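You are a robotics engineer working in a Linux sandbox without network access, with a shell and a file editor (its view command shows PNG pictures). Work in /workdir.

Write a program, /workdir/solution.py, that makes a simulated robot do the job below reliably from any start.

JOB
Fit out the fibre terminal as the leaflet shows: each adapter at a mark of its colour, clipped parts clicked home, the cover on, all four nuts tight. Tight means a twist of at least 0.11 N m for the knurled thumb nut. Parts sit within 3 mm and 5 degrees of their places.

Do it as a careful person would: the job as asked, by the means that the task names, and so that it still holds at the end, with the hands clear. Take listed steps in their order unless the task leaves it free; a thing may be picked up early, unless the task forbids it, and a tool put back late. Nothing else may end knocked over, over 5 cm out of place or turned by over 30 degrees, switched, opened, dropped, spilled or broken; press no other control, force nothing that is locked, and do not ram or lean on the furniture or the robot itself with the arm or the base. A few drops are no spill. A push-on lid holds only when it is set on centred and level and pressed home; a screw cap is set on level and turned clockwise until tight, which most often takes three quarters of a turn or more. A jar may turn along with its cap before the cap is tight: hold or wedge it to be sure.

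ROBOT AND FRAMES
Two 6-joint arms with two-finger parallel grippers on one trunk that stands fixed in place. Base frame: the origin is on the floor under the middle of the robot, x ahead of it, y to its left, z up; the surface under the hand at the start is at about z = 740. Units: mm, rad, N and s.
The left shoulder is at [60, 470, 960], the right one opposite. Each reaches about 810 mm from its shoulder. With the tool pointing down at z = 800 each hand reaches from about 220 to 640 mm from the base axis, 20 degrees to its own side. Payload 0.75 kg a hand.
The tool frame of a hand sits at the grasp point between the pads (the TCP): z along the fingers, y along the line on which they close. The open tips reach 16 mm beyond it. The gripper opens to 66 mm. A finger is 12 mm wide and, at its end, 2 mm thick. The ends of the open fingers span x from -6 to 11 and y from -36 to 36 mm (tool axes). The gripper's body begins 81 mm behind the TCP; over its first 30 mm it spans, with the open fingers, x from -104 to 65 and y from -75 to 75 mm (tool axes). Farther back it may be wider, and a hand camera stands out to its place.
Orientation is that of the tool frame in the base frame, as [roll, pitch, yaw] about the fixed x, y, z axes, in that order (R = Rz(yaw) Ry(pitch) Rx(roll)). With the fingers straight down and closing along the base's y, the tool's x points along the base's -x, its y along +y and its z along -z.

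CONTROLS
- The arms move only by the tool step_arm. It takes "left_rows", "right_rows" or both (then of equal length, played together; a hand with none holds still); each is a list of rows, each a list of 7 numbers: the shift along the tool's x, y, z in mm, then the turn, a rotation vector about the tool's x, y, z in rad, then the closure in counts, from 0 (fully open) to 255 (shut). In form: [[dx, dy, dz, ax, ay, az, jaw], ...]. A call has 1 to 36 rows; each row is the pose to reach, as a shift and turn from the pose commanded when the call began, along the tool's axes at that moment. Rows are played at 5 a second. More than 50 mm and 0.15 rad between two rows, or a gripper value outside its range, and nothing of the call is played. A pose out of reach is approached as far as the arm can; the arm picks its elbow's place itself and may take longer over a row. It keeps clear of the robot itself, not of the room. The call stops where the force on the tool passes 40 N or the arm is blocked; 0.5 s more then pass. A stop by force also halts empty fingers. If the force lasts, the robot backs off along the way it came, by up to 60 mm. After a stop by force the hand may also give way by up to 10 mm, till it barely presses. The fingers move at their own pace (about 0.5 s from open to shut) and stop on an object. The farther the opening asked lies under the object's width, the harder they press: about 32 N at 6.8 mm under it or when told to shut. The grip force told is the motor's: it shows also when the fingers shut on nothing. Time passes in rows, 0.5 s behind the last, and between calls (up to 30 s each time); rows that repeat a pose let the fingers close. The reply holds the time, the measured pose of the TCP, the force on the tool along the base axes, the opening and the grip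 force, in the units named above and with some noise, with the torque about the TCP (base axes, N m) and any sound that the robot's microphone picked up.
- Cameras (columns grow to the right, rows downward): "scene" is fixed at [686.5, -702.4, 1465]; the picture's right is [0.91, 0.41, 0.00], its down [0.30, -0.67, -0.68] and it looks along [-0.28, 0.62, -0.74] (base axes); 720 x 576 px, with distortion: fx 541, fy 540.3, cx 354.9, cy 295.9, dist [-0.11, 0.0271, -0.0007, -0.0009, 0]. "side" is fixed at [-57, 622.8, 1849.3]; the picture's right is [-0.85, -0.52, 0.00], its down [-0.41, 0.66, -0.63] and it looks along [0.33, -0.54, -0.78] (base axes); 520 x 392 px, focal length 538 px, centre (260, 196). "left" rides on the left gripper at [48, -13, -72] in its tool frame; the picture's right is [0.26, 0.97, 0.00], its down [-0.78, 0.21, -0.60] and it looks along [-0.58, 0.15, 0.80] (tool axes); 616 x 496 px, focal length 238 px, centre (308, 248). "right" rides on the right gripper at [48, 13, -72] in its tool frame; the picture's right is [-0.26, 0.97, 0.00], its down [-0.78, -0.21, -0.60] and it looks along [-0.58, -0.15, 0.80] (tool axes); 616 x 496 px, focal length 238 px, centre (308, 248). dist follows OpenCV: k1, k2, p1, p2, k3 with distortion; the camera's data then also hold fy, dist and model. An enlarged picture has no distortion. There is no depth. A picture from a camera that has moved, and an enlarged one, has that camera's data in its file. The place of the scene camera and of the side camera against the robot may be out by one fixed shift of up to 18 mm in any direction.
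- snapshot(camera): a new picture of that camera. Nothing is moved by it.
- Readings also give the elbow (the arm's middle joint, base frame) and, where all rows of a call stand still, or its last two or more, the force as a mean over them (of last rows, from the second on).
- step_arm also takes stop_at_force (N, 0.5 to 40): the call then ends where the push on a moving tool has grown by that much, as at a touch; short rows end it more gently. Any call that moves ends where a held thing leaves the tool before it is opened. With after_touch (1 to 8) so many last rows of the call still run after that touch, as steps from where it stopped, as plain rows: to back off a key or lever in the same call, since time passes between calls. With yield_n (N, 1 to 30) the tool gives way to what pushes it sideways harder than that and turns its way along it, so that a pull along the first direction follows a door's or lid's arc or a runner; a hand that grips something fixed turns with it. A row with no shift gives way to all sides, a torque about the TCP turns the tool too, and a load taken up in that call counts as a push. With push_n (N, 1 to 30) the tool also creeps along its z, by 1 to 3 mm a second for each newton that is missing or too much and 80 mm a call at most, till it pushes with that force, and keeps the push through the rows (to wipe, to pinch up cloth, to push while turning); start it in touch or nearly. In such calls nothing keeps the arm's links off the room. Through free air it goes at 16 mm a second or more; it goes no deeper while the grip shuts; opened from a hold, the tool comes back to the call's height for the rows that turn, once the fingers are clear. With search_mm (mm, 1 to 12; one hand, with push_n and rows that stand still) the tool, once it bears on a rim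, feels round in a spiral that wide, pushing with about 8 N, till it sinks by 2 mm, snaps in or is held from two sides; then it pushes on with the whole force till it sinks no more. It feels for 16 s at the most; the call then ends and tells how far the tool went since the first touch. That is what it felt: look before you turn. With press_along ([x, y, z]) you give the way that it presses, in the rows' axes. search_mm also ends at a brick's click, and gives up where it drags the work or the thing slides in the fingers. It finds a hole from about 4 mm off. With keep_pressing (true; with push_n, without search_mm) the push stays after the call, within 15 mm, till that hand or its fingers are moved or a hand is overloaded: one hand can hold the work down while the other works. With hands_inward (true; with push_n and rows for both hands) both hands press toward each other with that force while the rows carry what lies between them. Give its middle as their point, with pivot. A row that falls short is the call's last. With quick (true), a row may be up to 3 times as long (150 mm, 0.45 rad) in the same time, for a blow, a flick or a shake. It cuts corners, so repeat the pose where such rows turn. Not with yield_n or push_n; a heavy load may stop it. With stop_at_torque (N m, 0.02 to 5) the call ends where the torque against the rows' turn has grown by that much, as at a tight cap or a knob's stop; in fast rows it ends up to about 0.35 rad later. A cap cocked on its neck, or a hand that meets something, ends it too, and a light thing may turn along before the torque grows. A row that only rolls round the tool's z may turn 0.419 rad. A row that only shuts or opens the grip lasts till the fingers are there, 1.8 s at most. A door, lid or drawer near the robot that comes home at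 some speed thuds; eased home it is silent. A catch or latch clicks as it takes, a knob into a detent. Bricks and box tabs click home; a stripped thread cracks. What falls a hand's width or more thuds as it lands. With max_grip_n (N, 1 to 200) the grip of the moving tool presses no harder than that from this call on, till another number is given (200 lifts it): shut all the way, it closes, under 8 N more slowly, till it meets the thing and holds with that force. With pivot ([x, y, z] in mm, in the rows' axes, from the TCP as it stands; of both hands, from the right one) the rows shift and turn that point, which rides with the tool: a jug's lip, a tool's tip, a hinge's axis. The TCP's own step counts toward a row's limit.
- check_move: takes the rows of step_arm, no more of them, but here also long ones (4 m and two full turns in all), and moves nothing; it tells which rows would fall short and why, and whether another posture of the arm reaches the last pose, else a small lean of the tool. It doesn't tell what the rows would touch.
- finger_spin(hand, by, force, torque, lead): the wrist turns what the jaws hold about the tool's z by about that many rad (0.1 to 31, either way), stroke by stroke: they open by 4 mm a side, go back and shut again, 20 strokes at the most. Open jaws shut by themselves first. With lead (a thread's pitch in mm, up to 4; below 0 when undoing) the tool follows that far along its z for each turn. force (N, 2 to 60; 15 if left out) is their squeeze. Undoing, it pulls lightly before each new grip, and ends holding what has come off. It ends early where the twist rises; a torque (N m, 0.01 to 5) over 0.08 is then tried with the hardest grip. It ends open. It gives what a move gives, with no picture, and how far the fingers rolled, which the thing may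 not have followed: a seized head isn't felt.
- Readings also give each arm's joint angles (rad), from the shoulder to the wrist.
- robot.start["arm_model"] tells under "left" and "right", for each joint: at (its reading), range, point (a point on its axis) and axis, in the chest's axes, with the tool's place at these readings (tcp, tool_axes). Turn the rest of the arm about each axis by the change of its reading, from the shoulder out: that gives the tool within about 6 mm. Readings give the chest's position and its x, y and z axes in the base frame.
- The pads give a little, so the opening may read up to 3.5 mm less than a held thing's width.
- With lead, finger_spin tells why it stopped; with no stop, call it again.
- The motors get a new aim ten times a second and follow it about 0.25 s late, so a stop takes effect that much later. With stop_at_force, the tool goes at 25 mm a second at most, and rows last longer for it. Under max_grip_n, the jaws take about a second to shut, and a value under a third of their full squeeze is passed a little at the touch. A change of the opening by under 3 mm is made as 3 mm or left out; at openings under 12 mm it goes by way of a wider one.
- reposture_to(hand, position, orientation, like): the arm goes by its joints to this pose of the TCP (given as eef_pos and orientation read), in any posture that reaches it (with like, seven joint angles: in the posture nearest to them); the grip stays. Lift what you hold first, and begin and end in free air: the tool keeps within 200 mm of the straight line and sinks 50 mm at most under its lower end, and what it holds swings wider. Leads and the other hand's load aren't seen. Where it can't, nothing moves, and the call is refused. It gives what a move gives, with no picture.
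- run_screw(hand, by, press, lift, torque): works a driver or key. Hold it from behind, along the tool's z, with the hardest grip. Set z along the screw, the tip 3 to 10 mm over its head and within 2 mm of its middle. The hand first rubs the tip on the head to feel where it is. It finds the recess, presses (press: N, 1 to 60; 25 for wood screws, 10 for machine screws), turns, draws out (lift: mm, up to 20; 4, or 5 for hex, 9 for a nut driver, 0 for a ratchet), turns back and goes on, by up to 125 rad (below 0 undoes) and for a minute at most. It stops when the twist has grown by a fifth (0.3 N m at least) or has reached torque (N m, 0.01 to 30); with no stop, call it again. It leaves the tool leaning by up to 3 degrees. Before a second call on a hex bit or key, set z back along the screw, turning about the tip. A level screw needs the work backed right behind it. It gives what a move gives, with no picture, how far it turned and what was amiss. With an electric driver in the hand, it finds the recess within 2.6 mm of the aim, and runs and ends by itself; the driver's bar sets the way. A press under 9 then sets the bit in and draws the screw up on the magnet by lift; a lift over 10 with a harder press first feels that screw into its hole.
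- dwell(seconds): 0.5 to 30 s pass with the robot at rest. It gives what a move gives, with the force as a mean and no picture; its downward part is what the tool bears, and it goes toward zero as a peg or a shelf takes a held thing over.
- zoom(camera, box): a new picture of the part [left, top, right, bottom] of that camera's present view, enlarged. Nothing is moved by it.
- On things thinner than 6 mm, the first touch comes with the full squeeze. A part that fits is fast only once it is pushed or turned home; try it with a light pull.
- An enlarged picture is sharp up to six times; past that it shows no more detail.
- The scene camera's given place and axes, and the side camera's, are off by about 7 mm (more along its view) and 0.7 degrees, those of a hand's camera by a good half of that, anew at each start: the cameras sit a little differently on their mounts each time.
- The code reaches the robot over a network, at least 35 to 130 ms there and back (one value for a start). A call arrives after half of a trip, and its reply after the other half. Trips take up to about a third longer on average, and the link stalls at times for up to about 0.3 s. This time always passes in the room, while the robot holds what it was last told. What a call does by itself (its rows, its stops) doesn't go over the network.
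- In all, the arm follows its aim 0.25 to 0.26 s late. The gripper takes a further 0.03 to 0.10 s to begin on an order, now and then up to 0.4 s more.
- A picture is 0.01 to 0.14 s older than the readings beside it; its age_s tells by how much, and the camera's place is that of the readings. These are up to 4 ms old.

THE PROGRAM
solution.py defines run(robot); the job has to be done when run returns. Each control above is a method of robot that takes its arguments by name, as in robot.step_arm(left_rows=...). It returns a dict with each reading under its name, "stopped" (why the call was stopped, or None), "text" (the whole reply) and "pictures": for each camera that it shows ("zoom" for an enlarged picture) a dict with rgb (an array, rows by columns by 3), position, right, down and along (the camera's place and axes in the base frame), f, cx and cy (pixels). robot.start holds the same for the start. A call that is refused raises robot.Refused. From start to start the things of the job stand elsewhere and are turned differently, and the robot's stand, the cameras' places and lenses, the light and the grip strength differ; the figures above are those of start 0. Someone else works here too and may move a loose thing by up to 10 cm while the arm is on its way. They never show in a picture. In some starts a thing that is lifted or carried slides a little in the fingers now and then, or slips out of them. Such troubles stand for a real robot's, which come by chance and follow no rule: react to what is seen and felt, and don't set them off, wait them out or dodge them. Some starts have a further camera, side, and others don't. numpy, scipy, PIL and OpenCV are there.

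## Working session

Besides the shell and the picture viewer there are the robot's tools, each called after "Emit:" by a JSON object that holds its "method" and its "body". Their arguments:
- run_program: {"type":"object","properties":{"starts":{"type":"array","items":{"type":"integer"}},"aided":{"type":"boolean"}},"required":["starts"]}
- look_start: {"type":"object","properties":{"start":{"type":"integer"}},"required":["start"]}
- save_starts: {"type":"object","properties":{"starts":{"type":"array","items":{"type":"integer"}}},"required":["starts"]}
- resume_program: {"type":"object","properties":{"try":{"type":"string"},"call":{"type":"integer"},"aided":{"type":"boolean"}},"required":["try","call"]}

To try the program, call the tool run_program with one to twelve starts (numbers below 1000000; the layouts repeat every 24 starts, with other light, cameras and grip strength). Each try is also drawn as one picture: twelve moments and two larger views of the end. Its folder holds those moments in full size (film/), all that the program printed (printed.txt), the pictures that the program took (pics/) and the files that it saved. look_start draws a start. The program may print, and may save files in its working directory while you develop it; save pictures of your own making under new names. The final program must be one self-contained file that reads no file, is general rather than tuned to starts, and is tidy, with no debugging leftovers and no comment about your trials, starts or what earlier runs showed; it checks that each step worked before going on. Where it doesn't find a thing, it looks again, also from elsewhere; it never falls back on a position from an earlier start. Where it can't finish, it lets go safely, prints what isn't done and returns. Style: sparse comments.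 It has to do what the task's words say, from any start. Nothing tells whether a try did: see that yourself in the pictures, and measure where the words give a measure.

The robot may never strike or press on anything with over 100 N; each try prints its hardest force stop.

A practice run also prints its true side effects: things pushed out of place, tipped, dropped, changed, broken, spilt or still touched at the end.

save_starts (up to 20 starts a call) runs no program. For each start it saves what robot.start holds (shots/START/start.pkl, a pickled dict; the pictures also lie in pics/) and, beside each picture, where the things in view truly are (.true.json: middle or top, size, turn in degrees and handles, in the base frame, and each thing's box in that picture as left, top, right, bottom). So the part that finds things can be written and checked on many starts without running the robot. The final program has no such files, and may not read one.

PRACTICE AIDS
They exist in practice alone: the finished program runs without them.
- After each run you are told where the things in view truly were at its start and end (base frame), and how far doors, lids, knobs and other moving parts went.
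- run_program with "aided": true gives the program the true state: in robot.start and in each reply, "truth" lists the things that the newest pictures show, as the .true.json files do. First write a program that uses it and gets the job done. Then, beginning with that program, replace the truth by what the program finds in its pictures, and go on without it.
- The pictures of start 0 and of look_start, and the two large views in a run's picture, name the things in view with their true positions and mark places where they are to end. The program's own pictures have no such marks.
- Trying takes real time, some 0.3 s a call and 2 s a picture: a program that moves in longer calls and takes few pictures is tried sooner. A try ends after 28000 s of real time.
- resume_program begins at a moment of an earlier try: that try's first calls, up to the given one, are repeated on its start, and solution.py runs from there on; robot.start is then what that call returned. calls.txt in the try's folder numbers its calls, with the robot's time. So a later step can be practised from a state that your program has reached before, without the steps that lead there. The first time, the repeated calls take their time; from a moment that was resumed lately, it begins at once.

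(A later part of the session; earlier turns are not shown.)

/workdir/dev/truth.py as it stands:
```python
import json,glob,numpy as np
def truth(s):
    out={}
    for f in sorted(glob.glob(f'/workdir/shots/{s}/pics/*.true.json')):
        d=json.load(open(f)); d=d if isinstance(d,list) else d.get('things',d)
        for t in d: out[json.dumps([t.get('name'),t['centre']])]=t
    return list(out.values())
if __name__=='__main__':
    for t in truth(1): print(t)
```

```bash
cd /workdir; cat src/e_chain.py src/f_arm.py src/g_eye.py
```

```text
# ---------------------------------------------------------------- kinematics

JOINTS = [0, 1, 3, 4, 5, 6]
TOOL_AT_ZERO = np.array([[0., 0, 1], [0, 1, 0], [-1, 0, 0]])
DOWN = np.diag([-1., 1, -1])


def about(axis, angle):
    """Rotation matrices about x, y or z (0, 1, 2) for an array of angles."""
    angle = np.asarray(angle, float)
    i, j = (axis + 1) % 3, (axis + 2) % 3
    R = np.zeros(angle.shape + (3, 3))
    R[..., axis, axis] = 1
    R[..., i, i] = R[..., j, j] = np.cos(angle)
    R[..., j, i] = np.sin(angle)
    R[..., i, j] = -R[..., j, i]
    return R


class Chain:
    """Waist, shoulder, elbow and a spherical wrist, measured from the robot's arm model."""

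    def __init__(self, model, height):
        P, at = np.array(model["point"])[JOINTS], np.array(model["at"])[JOINTS]
        axes, tcp = np.array(model["axis"])[JOINTS], np.array(model["tcp"])
        self.sign = np.sign([axes[0, 2], 1, 1, axes[3] @ (P[4] - P[2]), 1, axes[5] @ (tcp - P[4])])
        at = at * self.sign
        self.limits = np.sort(np.array(model["range"])[JOINTS].T * self.sign, 0) + [[0.01], [-0.01]]
        self.shoulder = P[1] + Z * height
        upper = P[2] - P[1]
        self.upper, self.fore, self.hand = norm(upper), norm(P[4] - P[2]), norm(tcp - P[4])
        self.crook = np.arctan2(upper @ rot(Z * at[0])[:, 0], upper[2]) - at[1]

    def frames(self, q):
        """The tool's pose, and a point on each joint's axis with that axis."""
        waist = about(2, q[0])
        fore = waist @ about(1, q[1] + q[2] - PI / 2)
        rolled = fore @ about(0, q[3])
        hand = rolled @ about(1, q[4]) @ about(0, q[5])
        elbow = self.shoulder + waist @ about(1, q[1] + self.crook)[:, 2] * self.upper
        wrist = elbow + fore[:, 0] * self.fore
        points = np.array([self.shoulder, self.shoulder, elbow, wrist, wrist, wrist])
        axes = np.array([Z, waist[:, 1], waist[:, 1], fore[:, 0], rolled[:, 1], hand[:, 0]])
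        return pose(wrist + hand[:, 0] * self.hand, hand @ TOOL_AT_ZERO), points, axes

    def fk(self, q):
        return self.frames(q)[0]

    def jacobian(self, q, at=None):
        T, points, axes = self.frames(q)
        return np.vstack([np.cross(axes, (T[:3, 3] if at is None else at) - points).T, axes.T])

    def ik(self, T):
        """Joint angles for one pose or a stack of them, elbow up; beyond reach the elbow is straight."""
        R = T[..., :3, :3]
        d = T[..., :3, 3] - R[..., 2] * self.hand - self.shoulder
        waist, out, up = np.arctan2(d[..., 1], d[..., 0]), np.hypot(d[..., 0], d[..., 1]), d[..., 2]
        a, b = self.upper, self.fore
        bend = np.arccos(np.clip((out ** 2 + up ** 2 - a * a - b * b) / (2 * a * b), -1, 1))
        lean = np.arctan2(out, up) - np.arctan2(b * np.sin(bend), a + b * np.cos(bend))
        M = np.swapaxes(about(2, waist) @ about(1, lean + bend - PI / 2), -1, -2) @ R @ TOOL_AT_ZERO.T
        return np.stack([waist, lean - self.crook, bend + self.crook, np.arctan2(M[..., 1, 0], -M[..., 2, 0]),
                         np.arccos(np.clip(M[..., 0, 0], -1, 1)), np.arctan2(M[..., 0, 1], M[..., 0, 2])], -1)


# ---------------------------------------------------------------- arms

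STIFFNESS = np.array([43, 265, 227, 10, 37, 10.4]) * 1e3  # N mm / rad
TIP, OPEN, PAD_X = 16.3, 66.0, 3.3
TABLE = 740.0


def finger(opening, side, levels, margin=0.0):
    """Corners of a finger's tapering cross-section at some heights along the tool's z."""
    rows = []
    for z in levels:
        back = TIP - z
        xs = (-1.6 - 0.362 * back - margin, 8.3 + 0.2 * back + margin)
        ys = (0.1 + 0.102 * back - margin, 1.4 + 0.435 * back + margin)
        rows += [(x, side * (opening / 2 + y), z + margin) for x in xs for y in ys]
    return np.array(rows)


def hand_hull():
    """Points on the shut fingers, and on the rest of the hand: rail, camera and the bulge opposite it."""
    fingers = []
    for z in (TIP, 14, 11, 7, 2, -4, -11, -19, -28, -38, -50):
        for side in (-1, 1):
            a, b, c, d = finger(0, side, (z,))
            fingers += [p + (q - p) * s for p, q in ((a, c), (b, d)) for s in np.linspace(0, 1, 4)]
    body = [(x, y, -81) for x in (-28, -14, 0, 14, 28) for y in range(-75, 76, 15)]
    lens = ((38, -60), (49, -60), (60, -60), (64, -72), (68, -85), (68, -100))
    bulge = ((-42, -81), (-57, -81), (-72, -81), (-88, -81), (-104, -81), (-104, -100), (-104, -125))
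    body += [(x, y, z) for x, z in lens for y in range(-26, 27, 13)]
    body += [(x, y, z) for x, z in bulge for y in range(-32, 33, 16)]
    body += [(x, y, z) for x in (-35, 0, 35) for y in (-35, 0, 35) for z in (-115, -150, -200)]
    return np.array(fingers), np.array(body, float)


FINGERS, BODY = hand_hull()


class Trouble(Exception):
    """A step did not work out; the caller looks again and tries anew."""


class Arm:
    """One soft arm. Poses are true ones: its motors' angles plus the offsets found by calibration."""

    def __init__(self, robot, name):
        self.robot, self.name = robot, name
        self.chain = Chain(robot.start["arm_model"][name], robot.start["chest position"][2])
        self.offset, self.trim = np.zeros(6), np.zeros(6)
        self.jaw, self.load, self.sightings, self.snaps, self.drags = 0, 0.0, [], 0, [0.13]
        self.take(robot.start)
        picture = robot.start["pictures"][name]
        self.focal, self.frame = picture["f"], np.array(picture["rgb"].shape[1::-1])
        self.told_mount = inv(self.chain.fk(self.motors)) @ camera_pose(picture)
        self.mount = self.told_mount
        self.aim, self.aim_known = self.motors + self.droop(), False

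    def take(self, reply):
        get = lambda key: np.array(reply[self.name + "_" + key])
        tick = rad(0.1)
        q = np.round(get("joint angles")[JOINTS] * self.chain.sign / tick) * tick
        T, weight = self.chain.fk(q), np.repeat([1 / 0.08, 1 / 0.0009], 3)
        R = Rotation.from_euler("xyz", get("orientation")).as_matrix()
        miss = np.r_[get("eef_pos") - T[:3, 3], rotvec(R @ T[:3, :3].T)] * weight
        J = self.chain.jacobian(q) * weight[:, None]
        self.motors = q + np.linalg.solve(J.T @ J + np.eye(6) / 0.0005 ** 2, J.T @ miss)
        self.force, self.torque = get("contact_force"), get("torque")
        self.opening, self.text = float(get("opening")), reply["text"]
        self.stop = str(reply.get("stopped") or "")
        self.snaps += "snap" in self.text

    @property
    def q(self):
        return self.motors + self.offset

    @property
    def tool(self):
        return self.chain.fk(self.q)

    @property
    def twist(self):
        """The torque with which the wrist turns the tool clockwise."""
        return -self.torque @ self.chain.fk(self.motors)[:3, 2]

    def droop(self, q=None):
        """How far the commands have to lead the joints to bear the arm's weight."""
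        T, points, axes = self.chain.frames(self.q if q is None else q)
        weights = ((2, (points[1] + points[2]) / 2, 17.0), (3, (points[2] + points[3]) / 2, 3.0),
                   (6, apply(T, (-5, 0, -130)), 5.2), (6, T[:3, 3], self.load))
        torque = np.zeros(6)
        for joints, at, newtons in weights:
            torque[:joints] += (axes * np.cross(at - points, Z * newtons)).sum(1)[:joints]
        return torque / STIFFNESS

    def friction(self, q=None):
        return np.array([5.3, 3 + 520 * abs(self.droop(q)[1]), 6, 2.5, 2.5, 5]) * 1e-3

    def command(self, q, way=0.0):
        """What to tell the motors so that the joints, moving that way, stop at q."""
        return q - self.offset + self.droop(q) + self.trim + self.friction(q) * way

    def play(self, aims, jaw=None, **options):
        """Sends the motors through these joint angles; returns whether all rows were played."""
        if jaw is not None:
            self.jaw = int(np.clip(round(255 * (1 - jaw / OPEN)), 0, 255))
        if not self.aim_known:
            self.anchor()
        steps = [self.aim]
        for aim in np.clip(aims, *self.chain.limits):
            last, count = steps[-1], 0
            while True:
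                count += 1
                between = [last + (aim - last) * k / count for k in range(count + 1)]
                poses = [self.chain.fk(q) for q in between]
                gaps = np.array([gap(a, b) for a, b in zip(poses, poses[1:])])
                rolling = not (aim - last)[:5].any()
                if norm(gaps[:, :3], axis=1).max() < 48 and norm(gaps[:, 3:], axis=1).max() < (0.4 if rolling else 0.145):
                    break
            steps += between[1:]
        steps = steps[1:]
        while steps:
            origin, count = self.chain.fk(self.aim), 0
            while count < min(len(steps), 36) and np.abs(steps[count] - self.aim)[[0, 3, 4, 5]].sum() < 2.9:
                count += 1
            rows = [gap(origin, self.chain.fk(q)).tolist() + [self.jaw] for q in steps[:count]]
            reply = self.robot.step_arm(**{self.name + "_rows": rows}, **options)
            self.take(reply)
            if reply["stopped"] or "short" in self.text or "would meet" in self.text:
                self.aim, self.aim_known = self.command(self.q), False
                return False
            self.aim, steps = steps[count - 1], steps[count:]
        return True

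    def anchor(self):
        """Makes the commanded pose a known one again, in free air."""
        aim = np.clip(self.command(self.q), *self.chain.limits)
        T = self.chain.fk(aim)
        self.take(self.robot.reposture_to(
            hand=self.name, position=T[:3, 3].tolist(),
            orientation=Rotation.from_matrix(T[:3, :3]).as_euler("xyz").tolist(),
            like=np.insert(aim * self.chain.sign, 2, 0).tolist()))
        self.aim, self.aim_known = aim, True

    def glide(self, path, jaw=None, rest=True, **options):
        """Follows joint angles, with each joint's friction taken up ahead of the motion and let go at its end."""
        path = [self.q] + list(path)
        ways = [np.clip((b - a) / 0.002, -1, 1) for a, b in zip(path, path[1:])]
        aims = [self.command(path[0], 0.7 * ways[0])] + [self.command(q, way) for q, way in zip(path[1:], ways)]
        return self.play(aims + ([aims[-1], self.command(path[-1])] if rest else []), jaw, **options)

    def stay(self, rows=1, jaw=None):
        return self.play([self.aim] * rows, jaw)

    def lead(self, force, q=None):
        """The lead of the commands with which the fingertips push with that force."""
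        q = self.q if q is None else q
        return self.chain.jacobian(q, apply(self.chain.fk(q), Z * TIP))[:3].T @ force / STIFFNESS

    def line(self, T, step=30.0):
        start = self.tool
        d = gap(start, T)
        count = int(max(norm(d[:3]) / step, norm(d[3:]) / 0.13)) + 1
        return [self.chain.ik(nudge(start, d * k / count)) for k in range(1, count + 1)]

    def slide(self, T, step=30.0, jaw=None, **options):
        return self.glide(self.line(T, step), jaw, **options)

    def settle_over(self, T, points, tolerance, tries):
        """Comes down on T until these points of the tool land over their places; returns the aim that does it."""
        aim = T
        for attempt in range(tries):
            if not self.glide([self.chain.ik(shifted(aim, Z * h)) for h in (7, 7, 3.5, 0)]):
                raise Trouble("the arm was stopped on its way down")
            miss = apply(self.tool, points) - apply(T, points)
            SAY("   dry", gap(T, self.tool) * [1, 1, 1, 57, 57, 57])
            if norm(miss[:, :2], axis=1).max() < tolerance:
                break
            aim = nudge(aim, (0.9 if attempt == 0 else 0.6) * gap(self.tool, T) * [1, 1, 1, 0, 0, 1])
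        return aim


def camera_pose(picture):
    u, _, v = np.linalg.svd(np.c_[picture["right"], picture["down"], picture["along"]])
    return pose(picture["position"], u @ v)


def within_reach(q):
    """Whether joint angles (one set or a stack) keep clear of the limits and of the arm's singular postures."""
    return ((np.abs(q[..., 0]) < 2.0) & (q[..., 1] > -1.3) & (q[..., 1] < 1.19) & (q[..., 2] > 0.62) & (q[..., 2] < 2.75)
            & (np.abs(q[..., 3]) < 1.5) & (q[..., 4] > 0.35) & (q[..., 4] < 2.08) & (np.abs(q[..., 5]) < 2.92))


# ---------------------------------------------------------------- hand cameras

class Sight(View):
    """A hand camera's picture, with the fingers masked."""

    def __init__(self, arm, picture):
        super().__init__(picture)
        self.motors = arm.chain.ik(camera_pose(picture) @ inv(arm.told_mount))
        self.opening = arm.opening
        self.place(arm)

    def place(self, arm):
        self.tool = arm.chain.fk(self.motors + arm.offset)
        self.camera = self.tool @ arm.mount
        self.eye = self.camera[:3, 3]
        blind = np.zeros(self.rgb.shape[:2], np.uint8)
        for side in (-1, 1):
            for levels in ((TIP, -45), (-45, -55, -65, -75, -85)):
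                C = apply(inv(arm.mount), finger(self.opening, side, levels, 0.5))
                cv2.fillConvexPoly(blind, cv2.convexHull(self.project(C[C[:, 2] > 5]).astype(np.int32)), 1)
        self.blind, self.slopes = cv2.dilate(blind, np.ones((3, 3))) > 0, {}

    def pixels(self, P):
        return self.project(apply(inv(self.camera), P))

    def ground(self, uv, z):
        rays = self.rays(uv) @ self.camera[:3, :3].T
        return self.eye + rays * (z - self.eye[2]) / np.minimum(rays[..., 2:], -1e-3)


def snapshot(arm):
    return Sight(arm, arm.robot.snapshot(camera=arm.name)["pictures"][arm.name])


def close_up(arm, point, radius):
    """An enlarged picture of a ball round a point, or None where that is out of view."""
    C, size = apply(inv(arm.tool @ arm.mount), point), arm.frame
    middle = C[:2] / max(C[2], 1) * arm.focal + size / 2
    if (middle < 0).any() or (middle > size).any():
        return None
    half = np.clip(radius * arm.focal * norm(C) / C[2] ** 2 / size[1], 1 / 12, 0.5) * size
    middle = np.clip(middle, half, size - half)
    box = np.r_[np.ceil(middle - half), np.floor(middle + half)].astype(int).tolist()
    return Sight(arm, arm.robot.zoom(camera=arm.name, box=box)["pictures"]["zoom"])


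def viewpoint(arm, point, distance, R, ahead=0.1):
    """The tool pose with orientation R whose camera sees the point clear of the fingers."""
    return pose(point - R @ (arm.mount[:3, 3] + distance * unit([-ahead, -0.003 * arm.mount[1, 3], 1])), R)


def leaning(yaw, tilt=0.0, towards=0.0):
    """Tool orientation: turned by yaw from the start's, the fingers then swung out of the vertical towards a heading."""
    return rot(np.array([np.sin(towards), -np.cos(towards), 0]) * tilt) @ rot(Z * yaw) @ DOWN


def shell_candidates(view, table):
    """Poses suggested by pale patches of the shell's size."""
    light = cv2.GaussianBlur(view.rgb.astype(np.float32), (0, 0), 1.2)[..., :2].mean(2)
    grid = np.stack(np.meshgrid(*map(np.arange, view.size)), -1)
    P = view.ground(grid, table + 14)
    bench = (np.abs(P[..., 0] - 430) < 260) & (np.abs(P[..., 1]) < 480) & ~view.blind
    found = []
    for ratio in (1.3, 1.18, 1.45) if bench.sum() > 2000 else ():
        pale = (light > ratio * np.median(light[bench])) & bench
        pale = cv2.morphologyEx(pale.astype(np.uint8), cv2.MORPH_CLOSE, np.ones((5, 5)))
        count, labels = cv2.connectedComponents(cv2.morphologyEx(pale, cv2.MORPH_OPEN, np.ones((9, 9))))
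        for k in range(1, count):
            middle, (a, b), turn = cv2.minAreaRect(P[labels == k, :2].astype(np.float32))
            if 160 < max(a, b) < 275 and 100 < min(a, b) < 185:
                W = flat(*middle, table, rad(turn) + (b > a) * PI / 2)
                if all(norm(W[:3, 3] - V[:3, 3]) > 8 for V in found):
                    found += [W, W @ turned(Z, PI)]
    return found


def fit_shell(view, W, things=((SHELL, HERE),), widths=(2.5, 6, 12)):
    """The best fit of the shell round a guess, searching ever wider until one is convincing."""
    edges = lambda T: Edges(view, things, T, floor=HERE)
    start = inv(view.camera) @ W
    best = Fit(start)
    for width in widths:
        T = hunt(edges, start, SHELL.centre, ((width, 2, 0.025, 2.2),), int(500 * width))
        T = hunt(edges, T, SHELL.centre, ((2, 1.5, 0.02, 1.8), (1.2, 1, 0.01, 1.2)))
        best = max(best, refine([edges(T)], T, T, spread(20, 5), (3, 1.5, 0.8)), key=lambda fit: fit.support)
        if best.support > 0.77:
            break
    return best


class FingerEdges(Edges):
    """The outlines of the fingers' ends, for a tool at T in the camera's frame."""

    def __init__(self, view, T):
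        self.view, P, D = view, [], []
        for side in (-1, 1):
            corners = finger(view.opening, side, (TIP, -15))
            ring = cv2.convexHull(view.project(apply(T, corners)).astype(np.float32), returnPoints=False)[:, 0]
            for i, j in zip(ring, np.roll(ring, -1)):
                if min(i, j) < 4 and i ^ j in (1, 2, 4):
                    s = np.linspace(0.1, 0.9, int(norm(corners[j] - corners[i]) / 1.2) + 1)
                    P.append(corners[i] + s[:, None] * (corners[j] - corners[i]))
                    D.append(np.tile(unit(corners[j] - corners[i]), (len(s), 1)))
        self.P, self.D = np.vstack(P), np.vstack(D)
        self.change, self.weight = -np.ones_like(self.P), np.ones(len(self.P))
        self.sure = self.weight > 0


def fit_fingers(arm, sight):
    """Where the tool lies in its camera's frame."""
    view = View(dict(rgb=sight.rgb, f=sight.f, cx=sight.c[0] + 0.5, cy=sight.c[1] + 0.5))
    view.opening, told = sight.opening, inv(arm.told_mount)
    stages = ((4, 0, 0.05, 2.5), (1.5, 0, 0.02, 1.0), (0.5, 0, 0.01, 0.4))
    T = hunt(lambda T: FingerEdges(view, T), told, Z * TIP, stages)
    return refine([FingerEdges(view, T)], T, told, spread(8, 0.4), (1.5, 0.8, 0.5))


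def adjoint(T):
    """Maps a nudge of a frame to the same motion as a nudge of the frame at T in it."""
    R, p = T[:3, :3], T[:3, 3]
    return np.block([[R.T, R.T @ np.cross(p, np.eye(3))], [np.zeros((3, 3)), R.T]])


def calibrate(arms, W):
    """Joint offsets and camera mounts that best explain the arms' sightings of the shell; returns its pose."""
    play = np.diag(np.r_[0.15, 0.15, 0.15, rad([0.12, 0.12, 0.08])] ** 2)
    root = lambda covariance: np.linalg.cholesky(inv(covariance)).T
    rows = []
    for k, arm in enumerate(arms):
        for motors, T, info in arm.sightings:
            A = np.eye(6) if motors is None else adjoint(arm.mount @ T)
            rows.append((k, motors, T, root(inv(info + spread(20, 5)) + A @ play @ A.T)))
    sigma = np.r_[100, 100, 2, 1, np.tile(np.r_[rad([1, 0.5, 0.5, 3, 1, 3]), 4, 4, 6, rad([0.4, 0.4, 0.4])], len(arms))]
    W = flat(W[0, 3], W[1, 3], TABLE, heading(W[:, 0]))

    def misses(x):
        shell, own = W @ flat(*x[:4]), x[4:].reshape(-1, 2, 6)
        to_camera = [inv(nudge(arm.told_mount, d[1])) for arm, d in zip(arms, own)]
        return np.array([L @ gap(T, to_camera[k] if motors is None else
                                 to_camera[k] @ inv(arms[k].chain.fk(motors + own[k, 0])) @ shell)
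                         for k, motors, T, L in rows])

    x = np.r_[np.zeros(4), np.ravel([(arm.offset, gap(arm.told_mount, arm.mount)) for arm in arms])]
    for scale in (40, 20, 8, 4, 4):
        miss = misses(x)
        trust = 1 / np.sqrt(1 + (norm(miss, axis=1, keepdims=True) / scale) ** 2)
        J = np.array([((misses(x + d) - miss) * trust).ravel() for d in np.diag(sigma) * 1e-4]).T / 1e-4
        x = x - sigma * np.linalg.solve(J.T @ J + np.eye(len(x)), J.T @ (miss * trust).ravel() + x / sigma)
    for arm, (offset, mount) in zip(arms, x[4:].reshape(-1, 2, 6)):
        arm.offset, arm.mount = offset, nudge(arm.told_mount, mount)
    return W @ flat(*x[:4]), norm(misses(x), axis=1)
```

```bash
cd /workdir; cat dev/x5.py dev/x8.py dev/lib.py dev/sub.py dev/show.sh dev/tr.sh dev/t35.py dev/t34.py; ls; ls runs 2>/dev/null | tail -8
```

```text
from lib import *
import traceback,copy,time
Arm.heard=lambda a:[l for l in a.text.split('\n') if not l.startswith(('left','right','time','chest','stops so'))]
class Proxy:
    def __init__(s,r,n=0): s._r=r; s.n=n; s.start=r.start; s.Refused=r.Refused; s.t=0
    def __getattr__(s,k):
        f=getattr(s._r,k)
        def g(**a):
            s.n+=1; r=f(**a); s.t=r.get('time_s',s.t)
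            if r.get('stopped') or k in('finger_spin',) or 'heard' in r['text'] or 'short' in r['text'] or 'would meet' in r['text']:
                SAY('  [%d %s]'%(s.n,k),[l for l in r['text'].split('\n') if not l.startswith(('left','right','time','chest','stops so'))])
            return r
        return g
def save(b,name):
    r=b.robot; b.robot=None
    for a in b.arms: a.robot=None; a.sightings=[]
    b.calls=r.n
    kinds={id(k):k.name for k in LOOSE+(shell_kind,)}
    class P(pickle.Pickler):
        def persistent_id(s,o): return kinds.get(id(o))
    g,u=b.ground,b.usable
    import gzip
    with gzip.open(name,'wb',compresslevel=1) as f: P(f).dump(b.__dict__)
    b.robot=r
    for a in b.arms: a.robot=r
def load(name,cls,robot=None):
    import gzip
    kinds={k.name:k for k in LOOSE+(shell_kind,)}
    class U(pickle.Unpickler):
        def persistent_load(s,i): return kinds[i]
    b=cls.__new__(cls); b.__dict__.update(U(gzip.open(name,'rb')).load())
    if robot is not None:
        b.robot=Proxy(robot,b.calls)
        for a in b.arms: a.robot=b.robot; a.snaps=0; a.take(robot.start)
    return b
def pic(v): return dict(rgb=v.rgb,f=v.f,cx=v.c[0]+.5,cy=v.c[1]+.5,motors=v.motors,opening=v.opening)
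from x5 import *
import lib
from truth import truth
def mark(b,site):
    k=b.sites.index(site); save(b,'s%02d.pkl'%k); SAY('=== site',k,site.kind.name,'call',b.robot.n,'t',b.robot.t,'real',time.time()-T0,'cpu',time.process_time(),'rss',__import__('resource').getrusage(0).ru_maxrss//1024)
lib.MARK_STEP=mark
T0=time.time()
def full(robot):
    try: lib.run(Proxy(robot))
    except Exception: traceback.print_exc(file=sys.stdout)
    import resource
    SAY('END real',time.time()-T0,'cpu',time.process_time(),'rss',resource.getrusage(0).ru_maxrss//1024); print('\n'*1500)
def resume(robot,name,ks=None,prep=None):
    try:
        b=load(name,Job,robot)
        if prep: prep(b)
        for k,site in enumerate(b.sites):
            if not site.done and (ks is None or k in ks): mark(b,site); b.persist(b.install,site)
        b.finish()
    except Exception: traceback.print_exc(file=sys.stdout)
    SAY('END real',time.time()-T0); print('\n'*1500)
import glob,sys,pickle,json
for _f in sorted(glob.glob('/workdir/src/*.py')):
    exec(compile(open(_f).read(),_f,'exec'),globals())
np.set_printoptions(suppress=True,linewidth=200,precision=2)
from mont import mont
def campose(p):
    u,_,v=np.linalg.svd(np.c_[p['right'],p['down'],p['along']])
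    return pose(p['position'],u@v)
def draw(view,edges,T,met=None,scale=1,img=None):
    if img is None: img=cv2.resize(view.rgb[:,:,::-1],None,fx=scale,fy=scale,interpolation=cv2.INTER_CUBIC).copy()
    uv=view.project(apply(T,edges.P))
    for k,p in enumerate(uv):
        c=(0,255,255) if met is None else ((0,255,0) if met[k]>0.25 else (0,0,255))
        cv2.circle(img,tuple(((p+0.5)*scale*16-8).astype(int)),12,c,-1,cv2.LINE_AA,4)
    return img
import os
_n=[0]
def SAY(*a): print(*[('%.2f'%x if isinstance(x,(float,np.floating)) else x) for x in a],flush=True)
def LOG(view,fit,tag):
    _n[0]+=1
    try:
        img=(255*(view.rgb[:,:,::-1]/255.)**0.7).astype(np.uint8).copy()
        if hasattr(fit,'edges'): draw(view,fit.edges[0],fit.T,fit.met,img=img)
        cv2.putText(img,'%d %s %.2f/%d'%(_n[0],tag,fit.support,fit.count),(4,22),0,0.8,(0,255,255),2)
        os.makedirs('dbg',exist_ok=True); cv2.imwrite('dbg/%03d.jpg'%_n[0],img)
    except Exception as e: print('LOG',e)
def DEV(f,*a):
    try: f(*a)
    except Trouble as e: SAY('  dev trouble',e)
def MARK_STEP(b,site): pass
_LOG=LOG
def LOG(view,fit,tag):
    if not fit: return
    _LOG(view,fit,tag)
    try:
        d=dict(tag=tag,n=_n[0],f=view.f,c=view.c,tool=view.tool,camera=view.camera,opening=view.opening,world=view.camera@fit.T if not hasattr(fit,'world') else fit.world,support=fit.support,png=cv2.imencode('.jpg',view.rgb,[1,96])[1],blind=np.packbits(view.blind))
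        pickle.dump(d,open('dbg/%03d.pkl'%_n[0],'wb'))
    except Exception as e: print('LOG',e)
def sub(f,a,b,n=1):
    f='/workdir/src/'+f if not f.startswith('/') else f
    s=open(f).read(); assert s.count(a)>=1,(f,a); assert n==0 or s.count(a)==n,(f,a,s.count(a)); open(f,'w').write(s.replace(a,b))
#!/bin/bash
# show.sh run [from] [to] : condensed log
grep -v '^$' /workdir/runs/$1*/printed.txt -h | sed -n "/^=== site ${2:-0} /,/^=== site ${3:-99} /p" | grep -v -e '  dry' -e '  down' | cut -c1-${4:-150}
#!/bin/bash
# troubles of a run
grep -h -e '^===' -e '^Trying' -e '^Stopped' -e 'stopped in' -e 'thud' -e '^found' -e 'crack' -e Traceback -e '^Not done' -e '^The term' /workdir/runs/$1/printed.txt | sed -n '/^===/,$p' | sed -e 's/ real .*//' -e 's/; the commanded.*//' -e "s/\['stopped in row [0-9]* (\(.\)[a-z]* hand):/\1/" -e 's/Trying again: /! /' -e 's/=== site /#/' -e 's/ call / c/' -e 's/ t \([0-9]*\)\.[0-9]*/ t\1/' | uniq -c | sed 's/^ *1 //; s/^ *//' | awk '/^#/{printf "\n%s",$0; next}{printf " | %s",$0}' | awk '{ if (index($0,"|")) {if(n)print ""; print; n=0} else {printf "%s; ",$0; n=1}}' | cut -c1-${2:-700}; echo
from lib import *
from truth import truth
import re
def views(run,upto=9999):
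    d='/workdir/runs/%s/'%run; s=int(run.split('start')[1])
    class R: pass
    r=R(); r.start=pickle.load(open(f'/workdir/shots/{s}/start.pkl','rb')); arms=[Arm(r,'right'),Arm(r,'left')]
    L=[l for l in open(d+'printed.txt') if l.startswith('[(array')][-1]
    v=np.array([float(x) for x in re.findall(r'-?\d+\.\d*',L)]).reshape(2,2,6)
    for a,x in zip(arms,v): a.offset=rad(x[0]); a.mount=nudge(a.told_mount,x[1]/[1,1,1,57,57,57])
    for f in sorted(glob.glob(d+'pics/*_zoom.png'),key=lambda f:int(f.split('/')[-1].split('_')[0])):
        n=int(f.split('/')[-1].split('_')[0])
        if n>upto: break
        p=json.load(open(f[:-3]+'json')); p['rgb']=cv2.imread(f)[:,:,::-1]
        C=camera_pose(p); best=None
        for a in arms:
            q=a.chain.ik(C@inv(a.told_mount)); k=norm(q/rad(0.1)-np.round(q/rad(0.1)))
            if within_reach(q) or best is None: 
                e=abs(C[1,3]-a.chain.shoulder[1])
                if best is None or e<best[0]: best=(e,a)
        arm=[a for a in arms if a.name==p.get('camera',p.get('of'))] or [best[1]]
        arm[0].opening=66; yield n,Sight(arm[0],p),p
if __name__=='__main__':
    ims=[]
    for n,v,p in views('032_start1',121):
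        uv=v.pixels(np.array([323,228,746.]))
        if v.shows(uv):
            scale=v.f/norm(v.eye-[323,228,746]); m=patches(v,scale)
            fits=spot(v,splitter,rests_of(splitter,False),m[STEEL],scale,lambda P:np.ones(len(P),bool),[])
            print(n,uv,[(round(f.support,2),f.world[:2,3].round()) for f in fits])
            ims+=[v.rgb[:,:,::-1],np.dstack([m[STEEL][0]*255,m[STEEL][1]*255,m[STEEL][1]*0])]
    print({k:x for k,x in p.items() if k!='rgb'})
    cv2.imwrite('/tmp/m.png',np.vstack([np.hstack(ims[k:k+2]) for k in range(0,len(ims),2)]))
from t14 import *
def job_of(s,rng):
    r=Rob(); r.start=pickle.load(open(f'/workdir/shots/{s}/start.pkl','rb'))
    b=Job(r); parts=parts_of(truth(s),rng); parts.sort(key=lambda p:p.kind is not shell_kind)
    b.ground,b.usable=ground_of(parts); b.shell,b.loose=parts[0],parts[1:]; b.sites=leaflet_steps([blue_adapter]*6)
    return b
if __name__=='__main__':
    b=job_of(1,np.random.default_rng(0))
    sp=[p for p in b.loose if p.kind is splitter][0]
    sp.T=splitter.resting(rot(Z*0.1)@ON_SIDE[0],477.5,-109)
    print(apply(inv(b.W),sp.middle))
    sites=b.sites
    for goal,bl in shell_places(b.arms,b.W,sites,b.loose,b.usable)[:12]:
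        print(goal[:2,3],np.degrees(heading(goal[:,0])).round(),[p.kind.name for p in bl],all(fitters(b.arms,x,goal,(1.1,)) for x in sites),b.shell_grip(goal) is not None)
bak
dev
pics
runs
shots
solution.py
src
start0
031_start5
032_start1
032_start10
032_start12
032_start2
032_start3
033_start12
034_start12
```

```bash
cd /workdir; cat dev/st.py; for k in spool splitter adapter grommet clamp deck holder cover; do echo "## $k"; python3 dev/st.py '03*' $k | cut -c1-170 | head -12; done
```

```text
import re,glob,sys
# per insertion attempt: kind, arm, held tilt, tap heights, press sequence
pat=sys.argv[1]; want=sys.argv[2] if len(sys.argv)>2 else ''
num=lambda s:[float(x) for x in re.findall(r'-?\d+\.?\d*',s)]
for f in sorted(glob.glob('/workdir/runs/%s/printed.txt'%pat)):
    cur=None; out=[]
    for l in open(f):
        if l.startswith('=== site'): p=l.split(); site=p[2]; kind=l.split(' call')[0].split(' ',3)[3]
        elif l.startswith('pick'): arm='R' if ' right ' in l else 'L'
        elif l.startswith('  held'):
            v=num(l); cur=[f.split('/')[3][:3]+'_'+f.split('/')[3][9:],site,arm,'dx%.1f dz%.1f t%.1f'%(v[2],v[4],v[6])]; 
            if want in kind: out.append(cur)
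        elif cur is None: continue
        elif l.startswith('  tap2'): cur.append('%.1f'%num(l[6:])[2])
        elif l.startswith('  tap'): v=num(l); cur.append('tap(%.1f,%.1f)%.1f'%tuple(v[:3])+('S' if 'snap' in l else ''))
        elif l.startswith('   F'): v=num(l); cur.append('%d:%.1f'%(v[0],v[3])+('S' if 'snap' in l else ''))
        elif l.startswith('   rock'): v=num(l); cur.append('r%.1f'%v[2]+('S' if 'snap' in l else ''))
    for c in out: print(' '.join(c))
## spool
030_1 0 R dx-0.1 dz0.1 t0.2 tap(0.3,1.3)11.9 11.2 4:4.3 4:0.9 4:0.8 8:0.6 12:-0.6S
030_1 1 R dx-0.9 dz0.1 t0.6 tap(0.7,1.4)12.7 12.4
030_1 1 R dx-0.1 dz-0.1 t0.3 tap(0.4,-0.8)7.2 4:0.8 4:0.6 8:0.4 12:0.2 16:-0.7S
030_3 0 R dx-0.1 dz-0.1 t0.7 tap(-0.1,0.1)10.4 4:4.2 4:0.8 4:0.7 8:0.6 12:-0.4S
030_3 1 R dx0.4 dz0.4 t-0.1 tap(-1.3,-1.2)11.9 8.6 4:3.6 4:1.0 4:1.0 8:0.8 12:-0.1S
030_4 0 R dx0.6 dz0.5 t-0.2 tap(0.6,-0.5)11.7 4:5.8 4:1.7 4:1.6 8:1.5 12:0.3S
030_4 1 R dx-0.2 dz-0.1 t0.1 tap(0.9,0.3)9.3 4:2.3 4:1.6 8:1.5 12:0.5S
032_10 0 R dx-0.2 dz-0.1 t0.1 tap(-1.0,-0.1)11.4 4:5.8 4:2.4 4:1.5 4:1.3 8:0.8 12:-0.4S
032_10 1 R dx-0.3 dz0.0 t-0.2 tap(-0.1,-0.5)11.4 4:5.8 4:1.9 4:1.2 8:0.7 12:-0.2S
032_12 0 R dx0.1 dz0.3 t-0.5 tap(-0.8,-1.4)11.3 4:4.2 4:1.8 4:1.4 8:0.3 8:-0.6S
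032_12 1 R dx-0.0 dz0.7 t-0.5 tap(0.8,-0.1)8.4 4:3.0 4:1.3 4:1.2 8:1.1 12:-0.2S
032_2 0 R dx-0.2 dz-0.2 t0.0 tap(0.8,0.3)9.1 4:3.1 4:1.3 4:1.2 8:1.0 12:0.9 r-0.5S 16:-0.8
## splitter
030_3 2 R dx0.5 dz0.2 t-0.3 tap(1.1,1.1)4.6 4.1 4:3.8 r1.1 8:0.9 12:0.1S
030_4 2 R dx1.3 dz0.2 t0.5 tap(-1.1,1.3)5.7 1.9 4:1.6 8:0.7S
032_10 2 R dx-0.6 dz0.0 t0.5 tap(0.5,1.2)4.4 4.4
032_10 2 R dx-0.1 dz0.0 t0.2 tap(0.9,1.7)4.9 4.8
032_10 2 R dx0.0 dz0.0 t-0.1 tap(-0.6,0.1)1.7 4:1.2 8:0.2S
032_12 2 R dx-2.1 dz-0.0 t-0.2 tap(1.4,0.8)5.3 2.1 4:1.0 4:0.9 8:0.9 12:0.3 16:-1.1 16:-1.6 20:-2.6 20:-2.6 24:-2.8
032_2 2 R dx1.8 dz-0.1 t-1.7 tap(0.0,0.5)6.2 6.1 4:3.0 4:1.4 4:1.4 8:1.4 12:0.5 12:0.1 16:-1.1 16:-1.1 20:-1.6 24:-2.4 24:-2.4
032_2 2 R dx-1.7 dz-0.1 t1.1 tap(0.2,0.5)2.2 4:-2.5 4:-4.1 4:-5.0 8:-5.4 12:-7.6S
032_3 2 R dx-1.2 dz-0.0 t0.4 tap(0.7,0.3)4.1 4:3.4 r3.2 8:3.2 12:2.4S
## adapter
030_3 3 R dx2.5 dz-0.5 t-1.1 tap(-1.3,-0.8)7.0 4:4.5 4:2.7 4:2.3 r-1.4S 8:-2.2
030_3 4 R dx1.4 dz-0.5 t-0.9 tap(-1.2,-1.1)7.6 4:5.1 4:3.6 4:3.1 r-1.6S 8:-1.9
030_3 5 R dx2.6 dz-1.0 t-1.1 tap(-1.2,-1.4)7.1 4:4.8 4:3.5 4:3.1 r-1.5S 8:-2.0
030_3 6 R dx1.4 dz-0.6 t-1.5 tap(0.8,1.0)7.1 4:4.3 4:2.6 4:2.1 r-2.5S 8:-2.8
030_3 7 R dx0.9 dz-0.8 t1.0 tap(-0.2,0.1)6.5 4:4.2 4:2.9 4:2.0 4:1.7 8:-1.6S
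030_3 8 R dx0.4 dz-1.8 t-1.9 tap(0.8,1.0)7.4 4:4.4 4:2.5 4:1.7 8:-2.0S
030_4 3 R dx1.0 dz-0.5 t-1.0 tap(0.7,-3.0)8.8 8.7
030_4 3 R dx0.2 dz-0.3 t-0.2 tap(-0.6,0.7)6.6 4:4.5 4:2.8 4:2.0 r-2.3S 8:-2.4
030_4 4 R dx-0.5 dz-0.8 t1.0 tap(-0.3,-0.2)6.5 4:3.2 4:2.1 4:-0.9S
030_4 5 R dx1.0 dz-1.2 t-1.1 tap(0.5,-2.1)8.9 8.8
030_4 5 R dx0.3 dz-0.5 t-0.1 tap(-0.2,-0.3)6.3 4:2.9 4:-1.6S
030_4 6 R dx1.3 dz-0.0 t-1.9 tap(-1.4,-0.1)7.1 4:4.0 4:2.5 4:2.1 r-2.4S 8:-2.7
## grommet
030_3 9 R dx0.5 dz-0.6 t-0.4 tap(0.5,-0.6)12.7 8.3 4:2.9 4:1.0 4:1.0 8:-0.1S
030_3 10 R dx0.7 dz-0.4 t-0.5 tap(0.1,-0.1)10.9 4:5.7 4:1.3 4:1.1 8:0.9 12:0.1S
030_4 9 R dx0.2 dz-0.3 t-0.2 tap(0.1,-2.3)15.3 15.3
030_4 9 R dx0.1 dz-0.1 t-0.2 tap(-0.4,-1.9)15.5 15.5
030_4 9 R dx0.1 dz-0.1 t0.1 tap(0.8,-0.5)12.9 6.5 4:1.1 4:0.7 8:-0.0S
030_4 10 R dx0.3 dz-0.0 t-0.4 tap(0.5,-1.5)15.5 15.5
030_4 10 R dx0.0 dz0.0 t-0.2 tap(0.5,0.1)13.3 7.4 4:1.4 4:1.3 8:0.1S
032_10 9 R dx0.1 dz-0.5 t-0.5 tap(-1.2,-0.3)14.7 14.4
032_10 9 R dx0.2 dz-0.3 t-0.1 tap(-0.2,0.2)10.2 4:3.3 4:0.6 4:0.4 8:0.3 12:-0.8S
032_10 10 R dx-0.1 dz-0.3 t0.4 tap(-0.7,-0.1)13.4 13.0 4:7.8 4:2.3 4:0.8 4:0.8 8:0.6 12:-0.5S
032_2 9 R dx0.4 dz-0.2 t-0.5 tap(0.1,-2.2)15.2 15.1
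032_2 9 R dx0.1 dz-0.1 t-0.2 tap(0.5,-1.8)15.0 14.9
## clamp
030_3 11 R dx1.7 dz-1.1 t-0.8 tap(-0.7,-0.8)11.1 4:6.5 4:1.6 4:-0.7 4:-1.1 8:-1.2
030_4 11 R dx0.5 dz-0.5 t-0.9 tap(0.7,-2.4)14.6 14.6
030_4 11 R dx0.3 dz-0.4 t-1.3 tap(0.9,-0.1)8.9 4:1.1 4:-0.7 4:-0.7 8:-0.7
031_3 11 R dx0.7 dz-1.1 t-0.9 tap(-0.9,-0.4)9.2 4:3.7 4:-0.9 4:-1.4 8:-1.4
031_5 11 R dx0.7 dz-1.2 t-1.3 tap(0.1,-0.7)13.5 9.8 4:5.3 4:-0.1 4:-1.3 4:-1.3 8:-1.5
032_10 11 R dx-0.4 dz0.2 t-1.4 tap(0.1,-0.5)8.7 4:1.0 4:-0.4 4:-0.5 8:-0.4
032_2 11 L dx0.5 dz0.3 t-1.5 tap(3.4,1.4)14.1 14.1
032_2 11 L dx0.9 dz-0.5 t-1.6 tap(0.4,-0.1)8.4 4:-0.1 4:-0.8 8:-1.2
032_3 11 R dx0.8 dz-1.3 t-0.5 tap(-1.4,-3.1)14.3 14.2
032_3 11 R dx0.2 dz-0.6 t-0.8 tap(-0.7,-0.5)9.9 4:4.6 4:-0.5 4:-1.1 8:-1.2
## deck
032_10 14 R dx0.1 dz0.1 t-0.1 tap(-0.0,0.4)10.6 5.4 4:0.7 4:0.7 8:0.6
032_3 14 R dx0.1 dz0.1 t-1.1 tap(0.8,0.3)5.2 4:0.9 4:0.7 8:0.6
## holder
032_10 15 R dx0.8 dz0.8 t-0.6 tap(-0.2,0.2)1.8 4:1.5 8:0.7S
032_3 15 R dx0.4 dz0.1 t-0.3 tap(-0.3,-0.6)2.0 4:1.8 8:1.6 12:0.7S
## cover
031_3 17 R dx0.4 dz-0.2 t0.3 tap(0.6,0.1)6.8 4:1.4 4:0.8 8:0.8
031_5 17 R dx0.2 dz0.3 t-0.7 tap(-0.8,0.5)8.7 4:1.8 4:-0.3 4:-0.4 8:-0.4
```

```bash
cd /workdir/dev; python3 t35.py 2>&1 | cut -c1-300
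```

```text
97 [435.26 308.45] [(np.float64(0.81), array([329., 230.])), (0.61, array([328., 223.])), (0.42, array([335., 352.])), (np.float64(0.27), array([427., 342.]))]
{'position': [433.9, 87.0, 1065.4], 'right': [-0.4852, 0.7972, -0.3592], 'down': [0.5075, 0.5913, 0.6267], 'along': [0.712, 0.1218, -0.6915], 'f': 538.9, 'cx': 295.5, 'cy': 561.7, 'age_s': 0.04}
```

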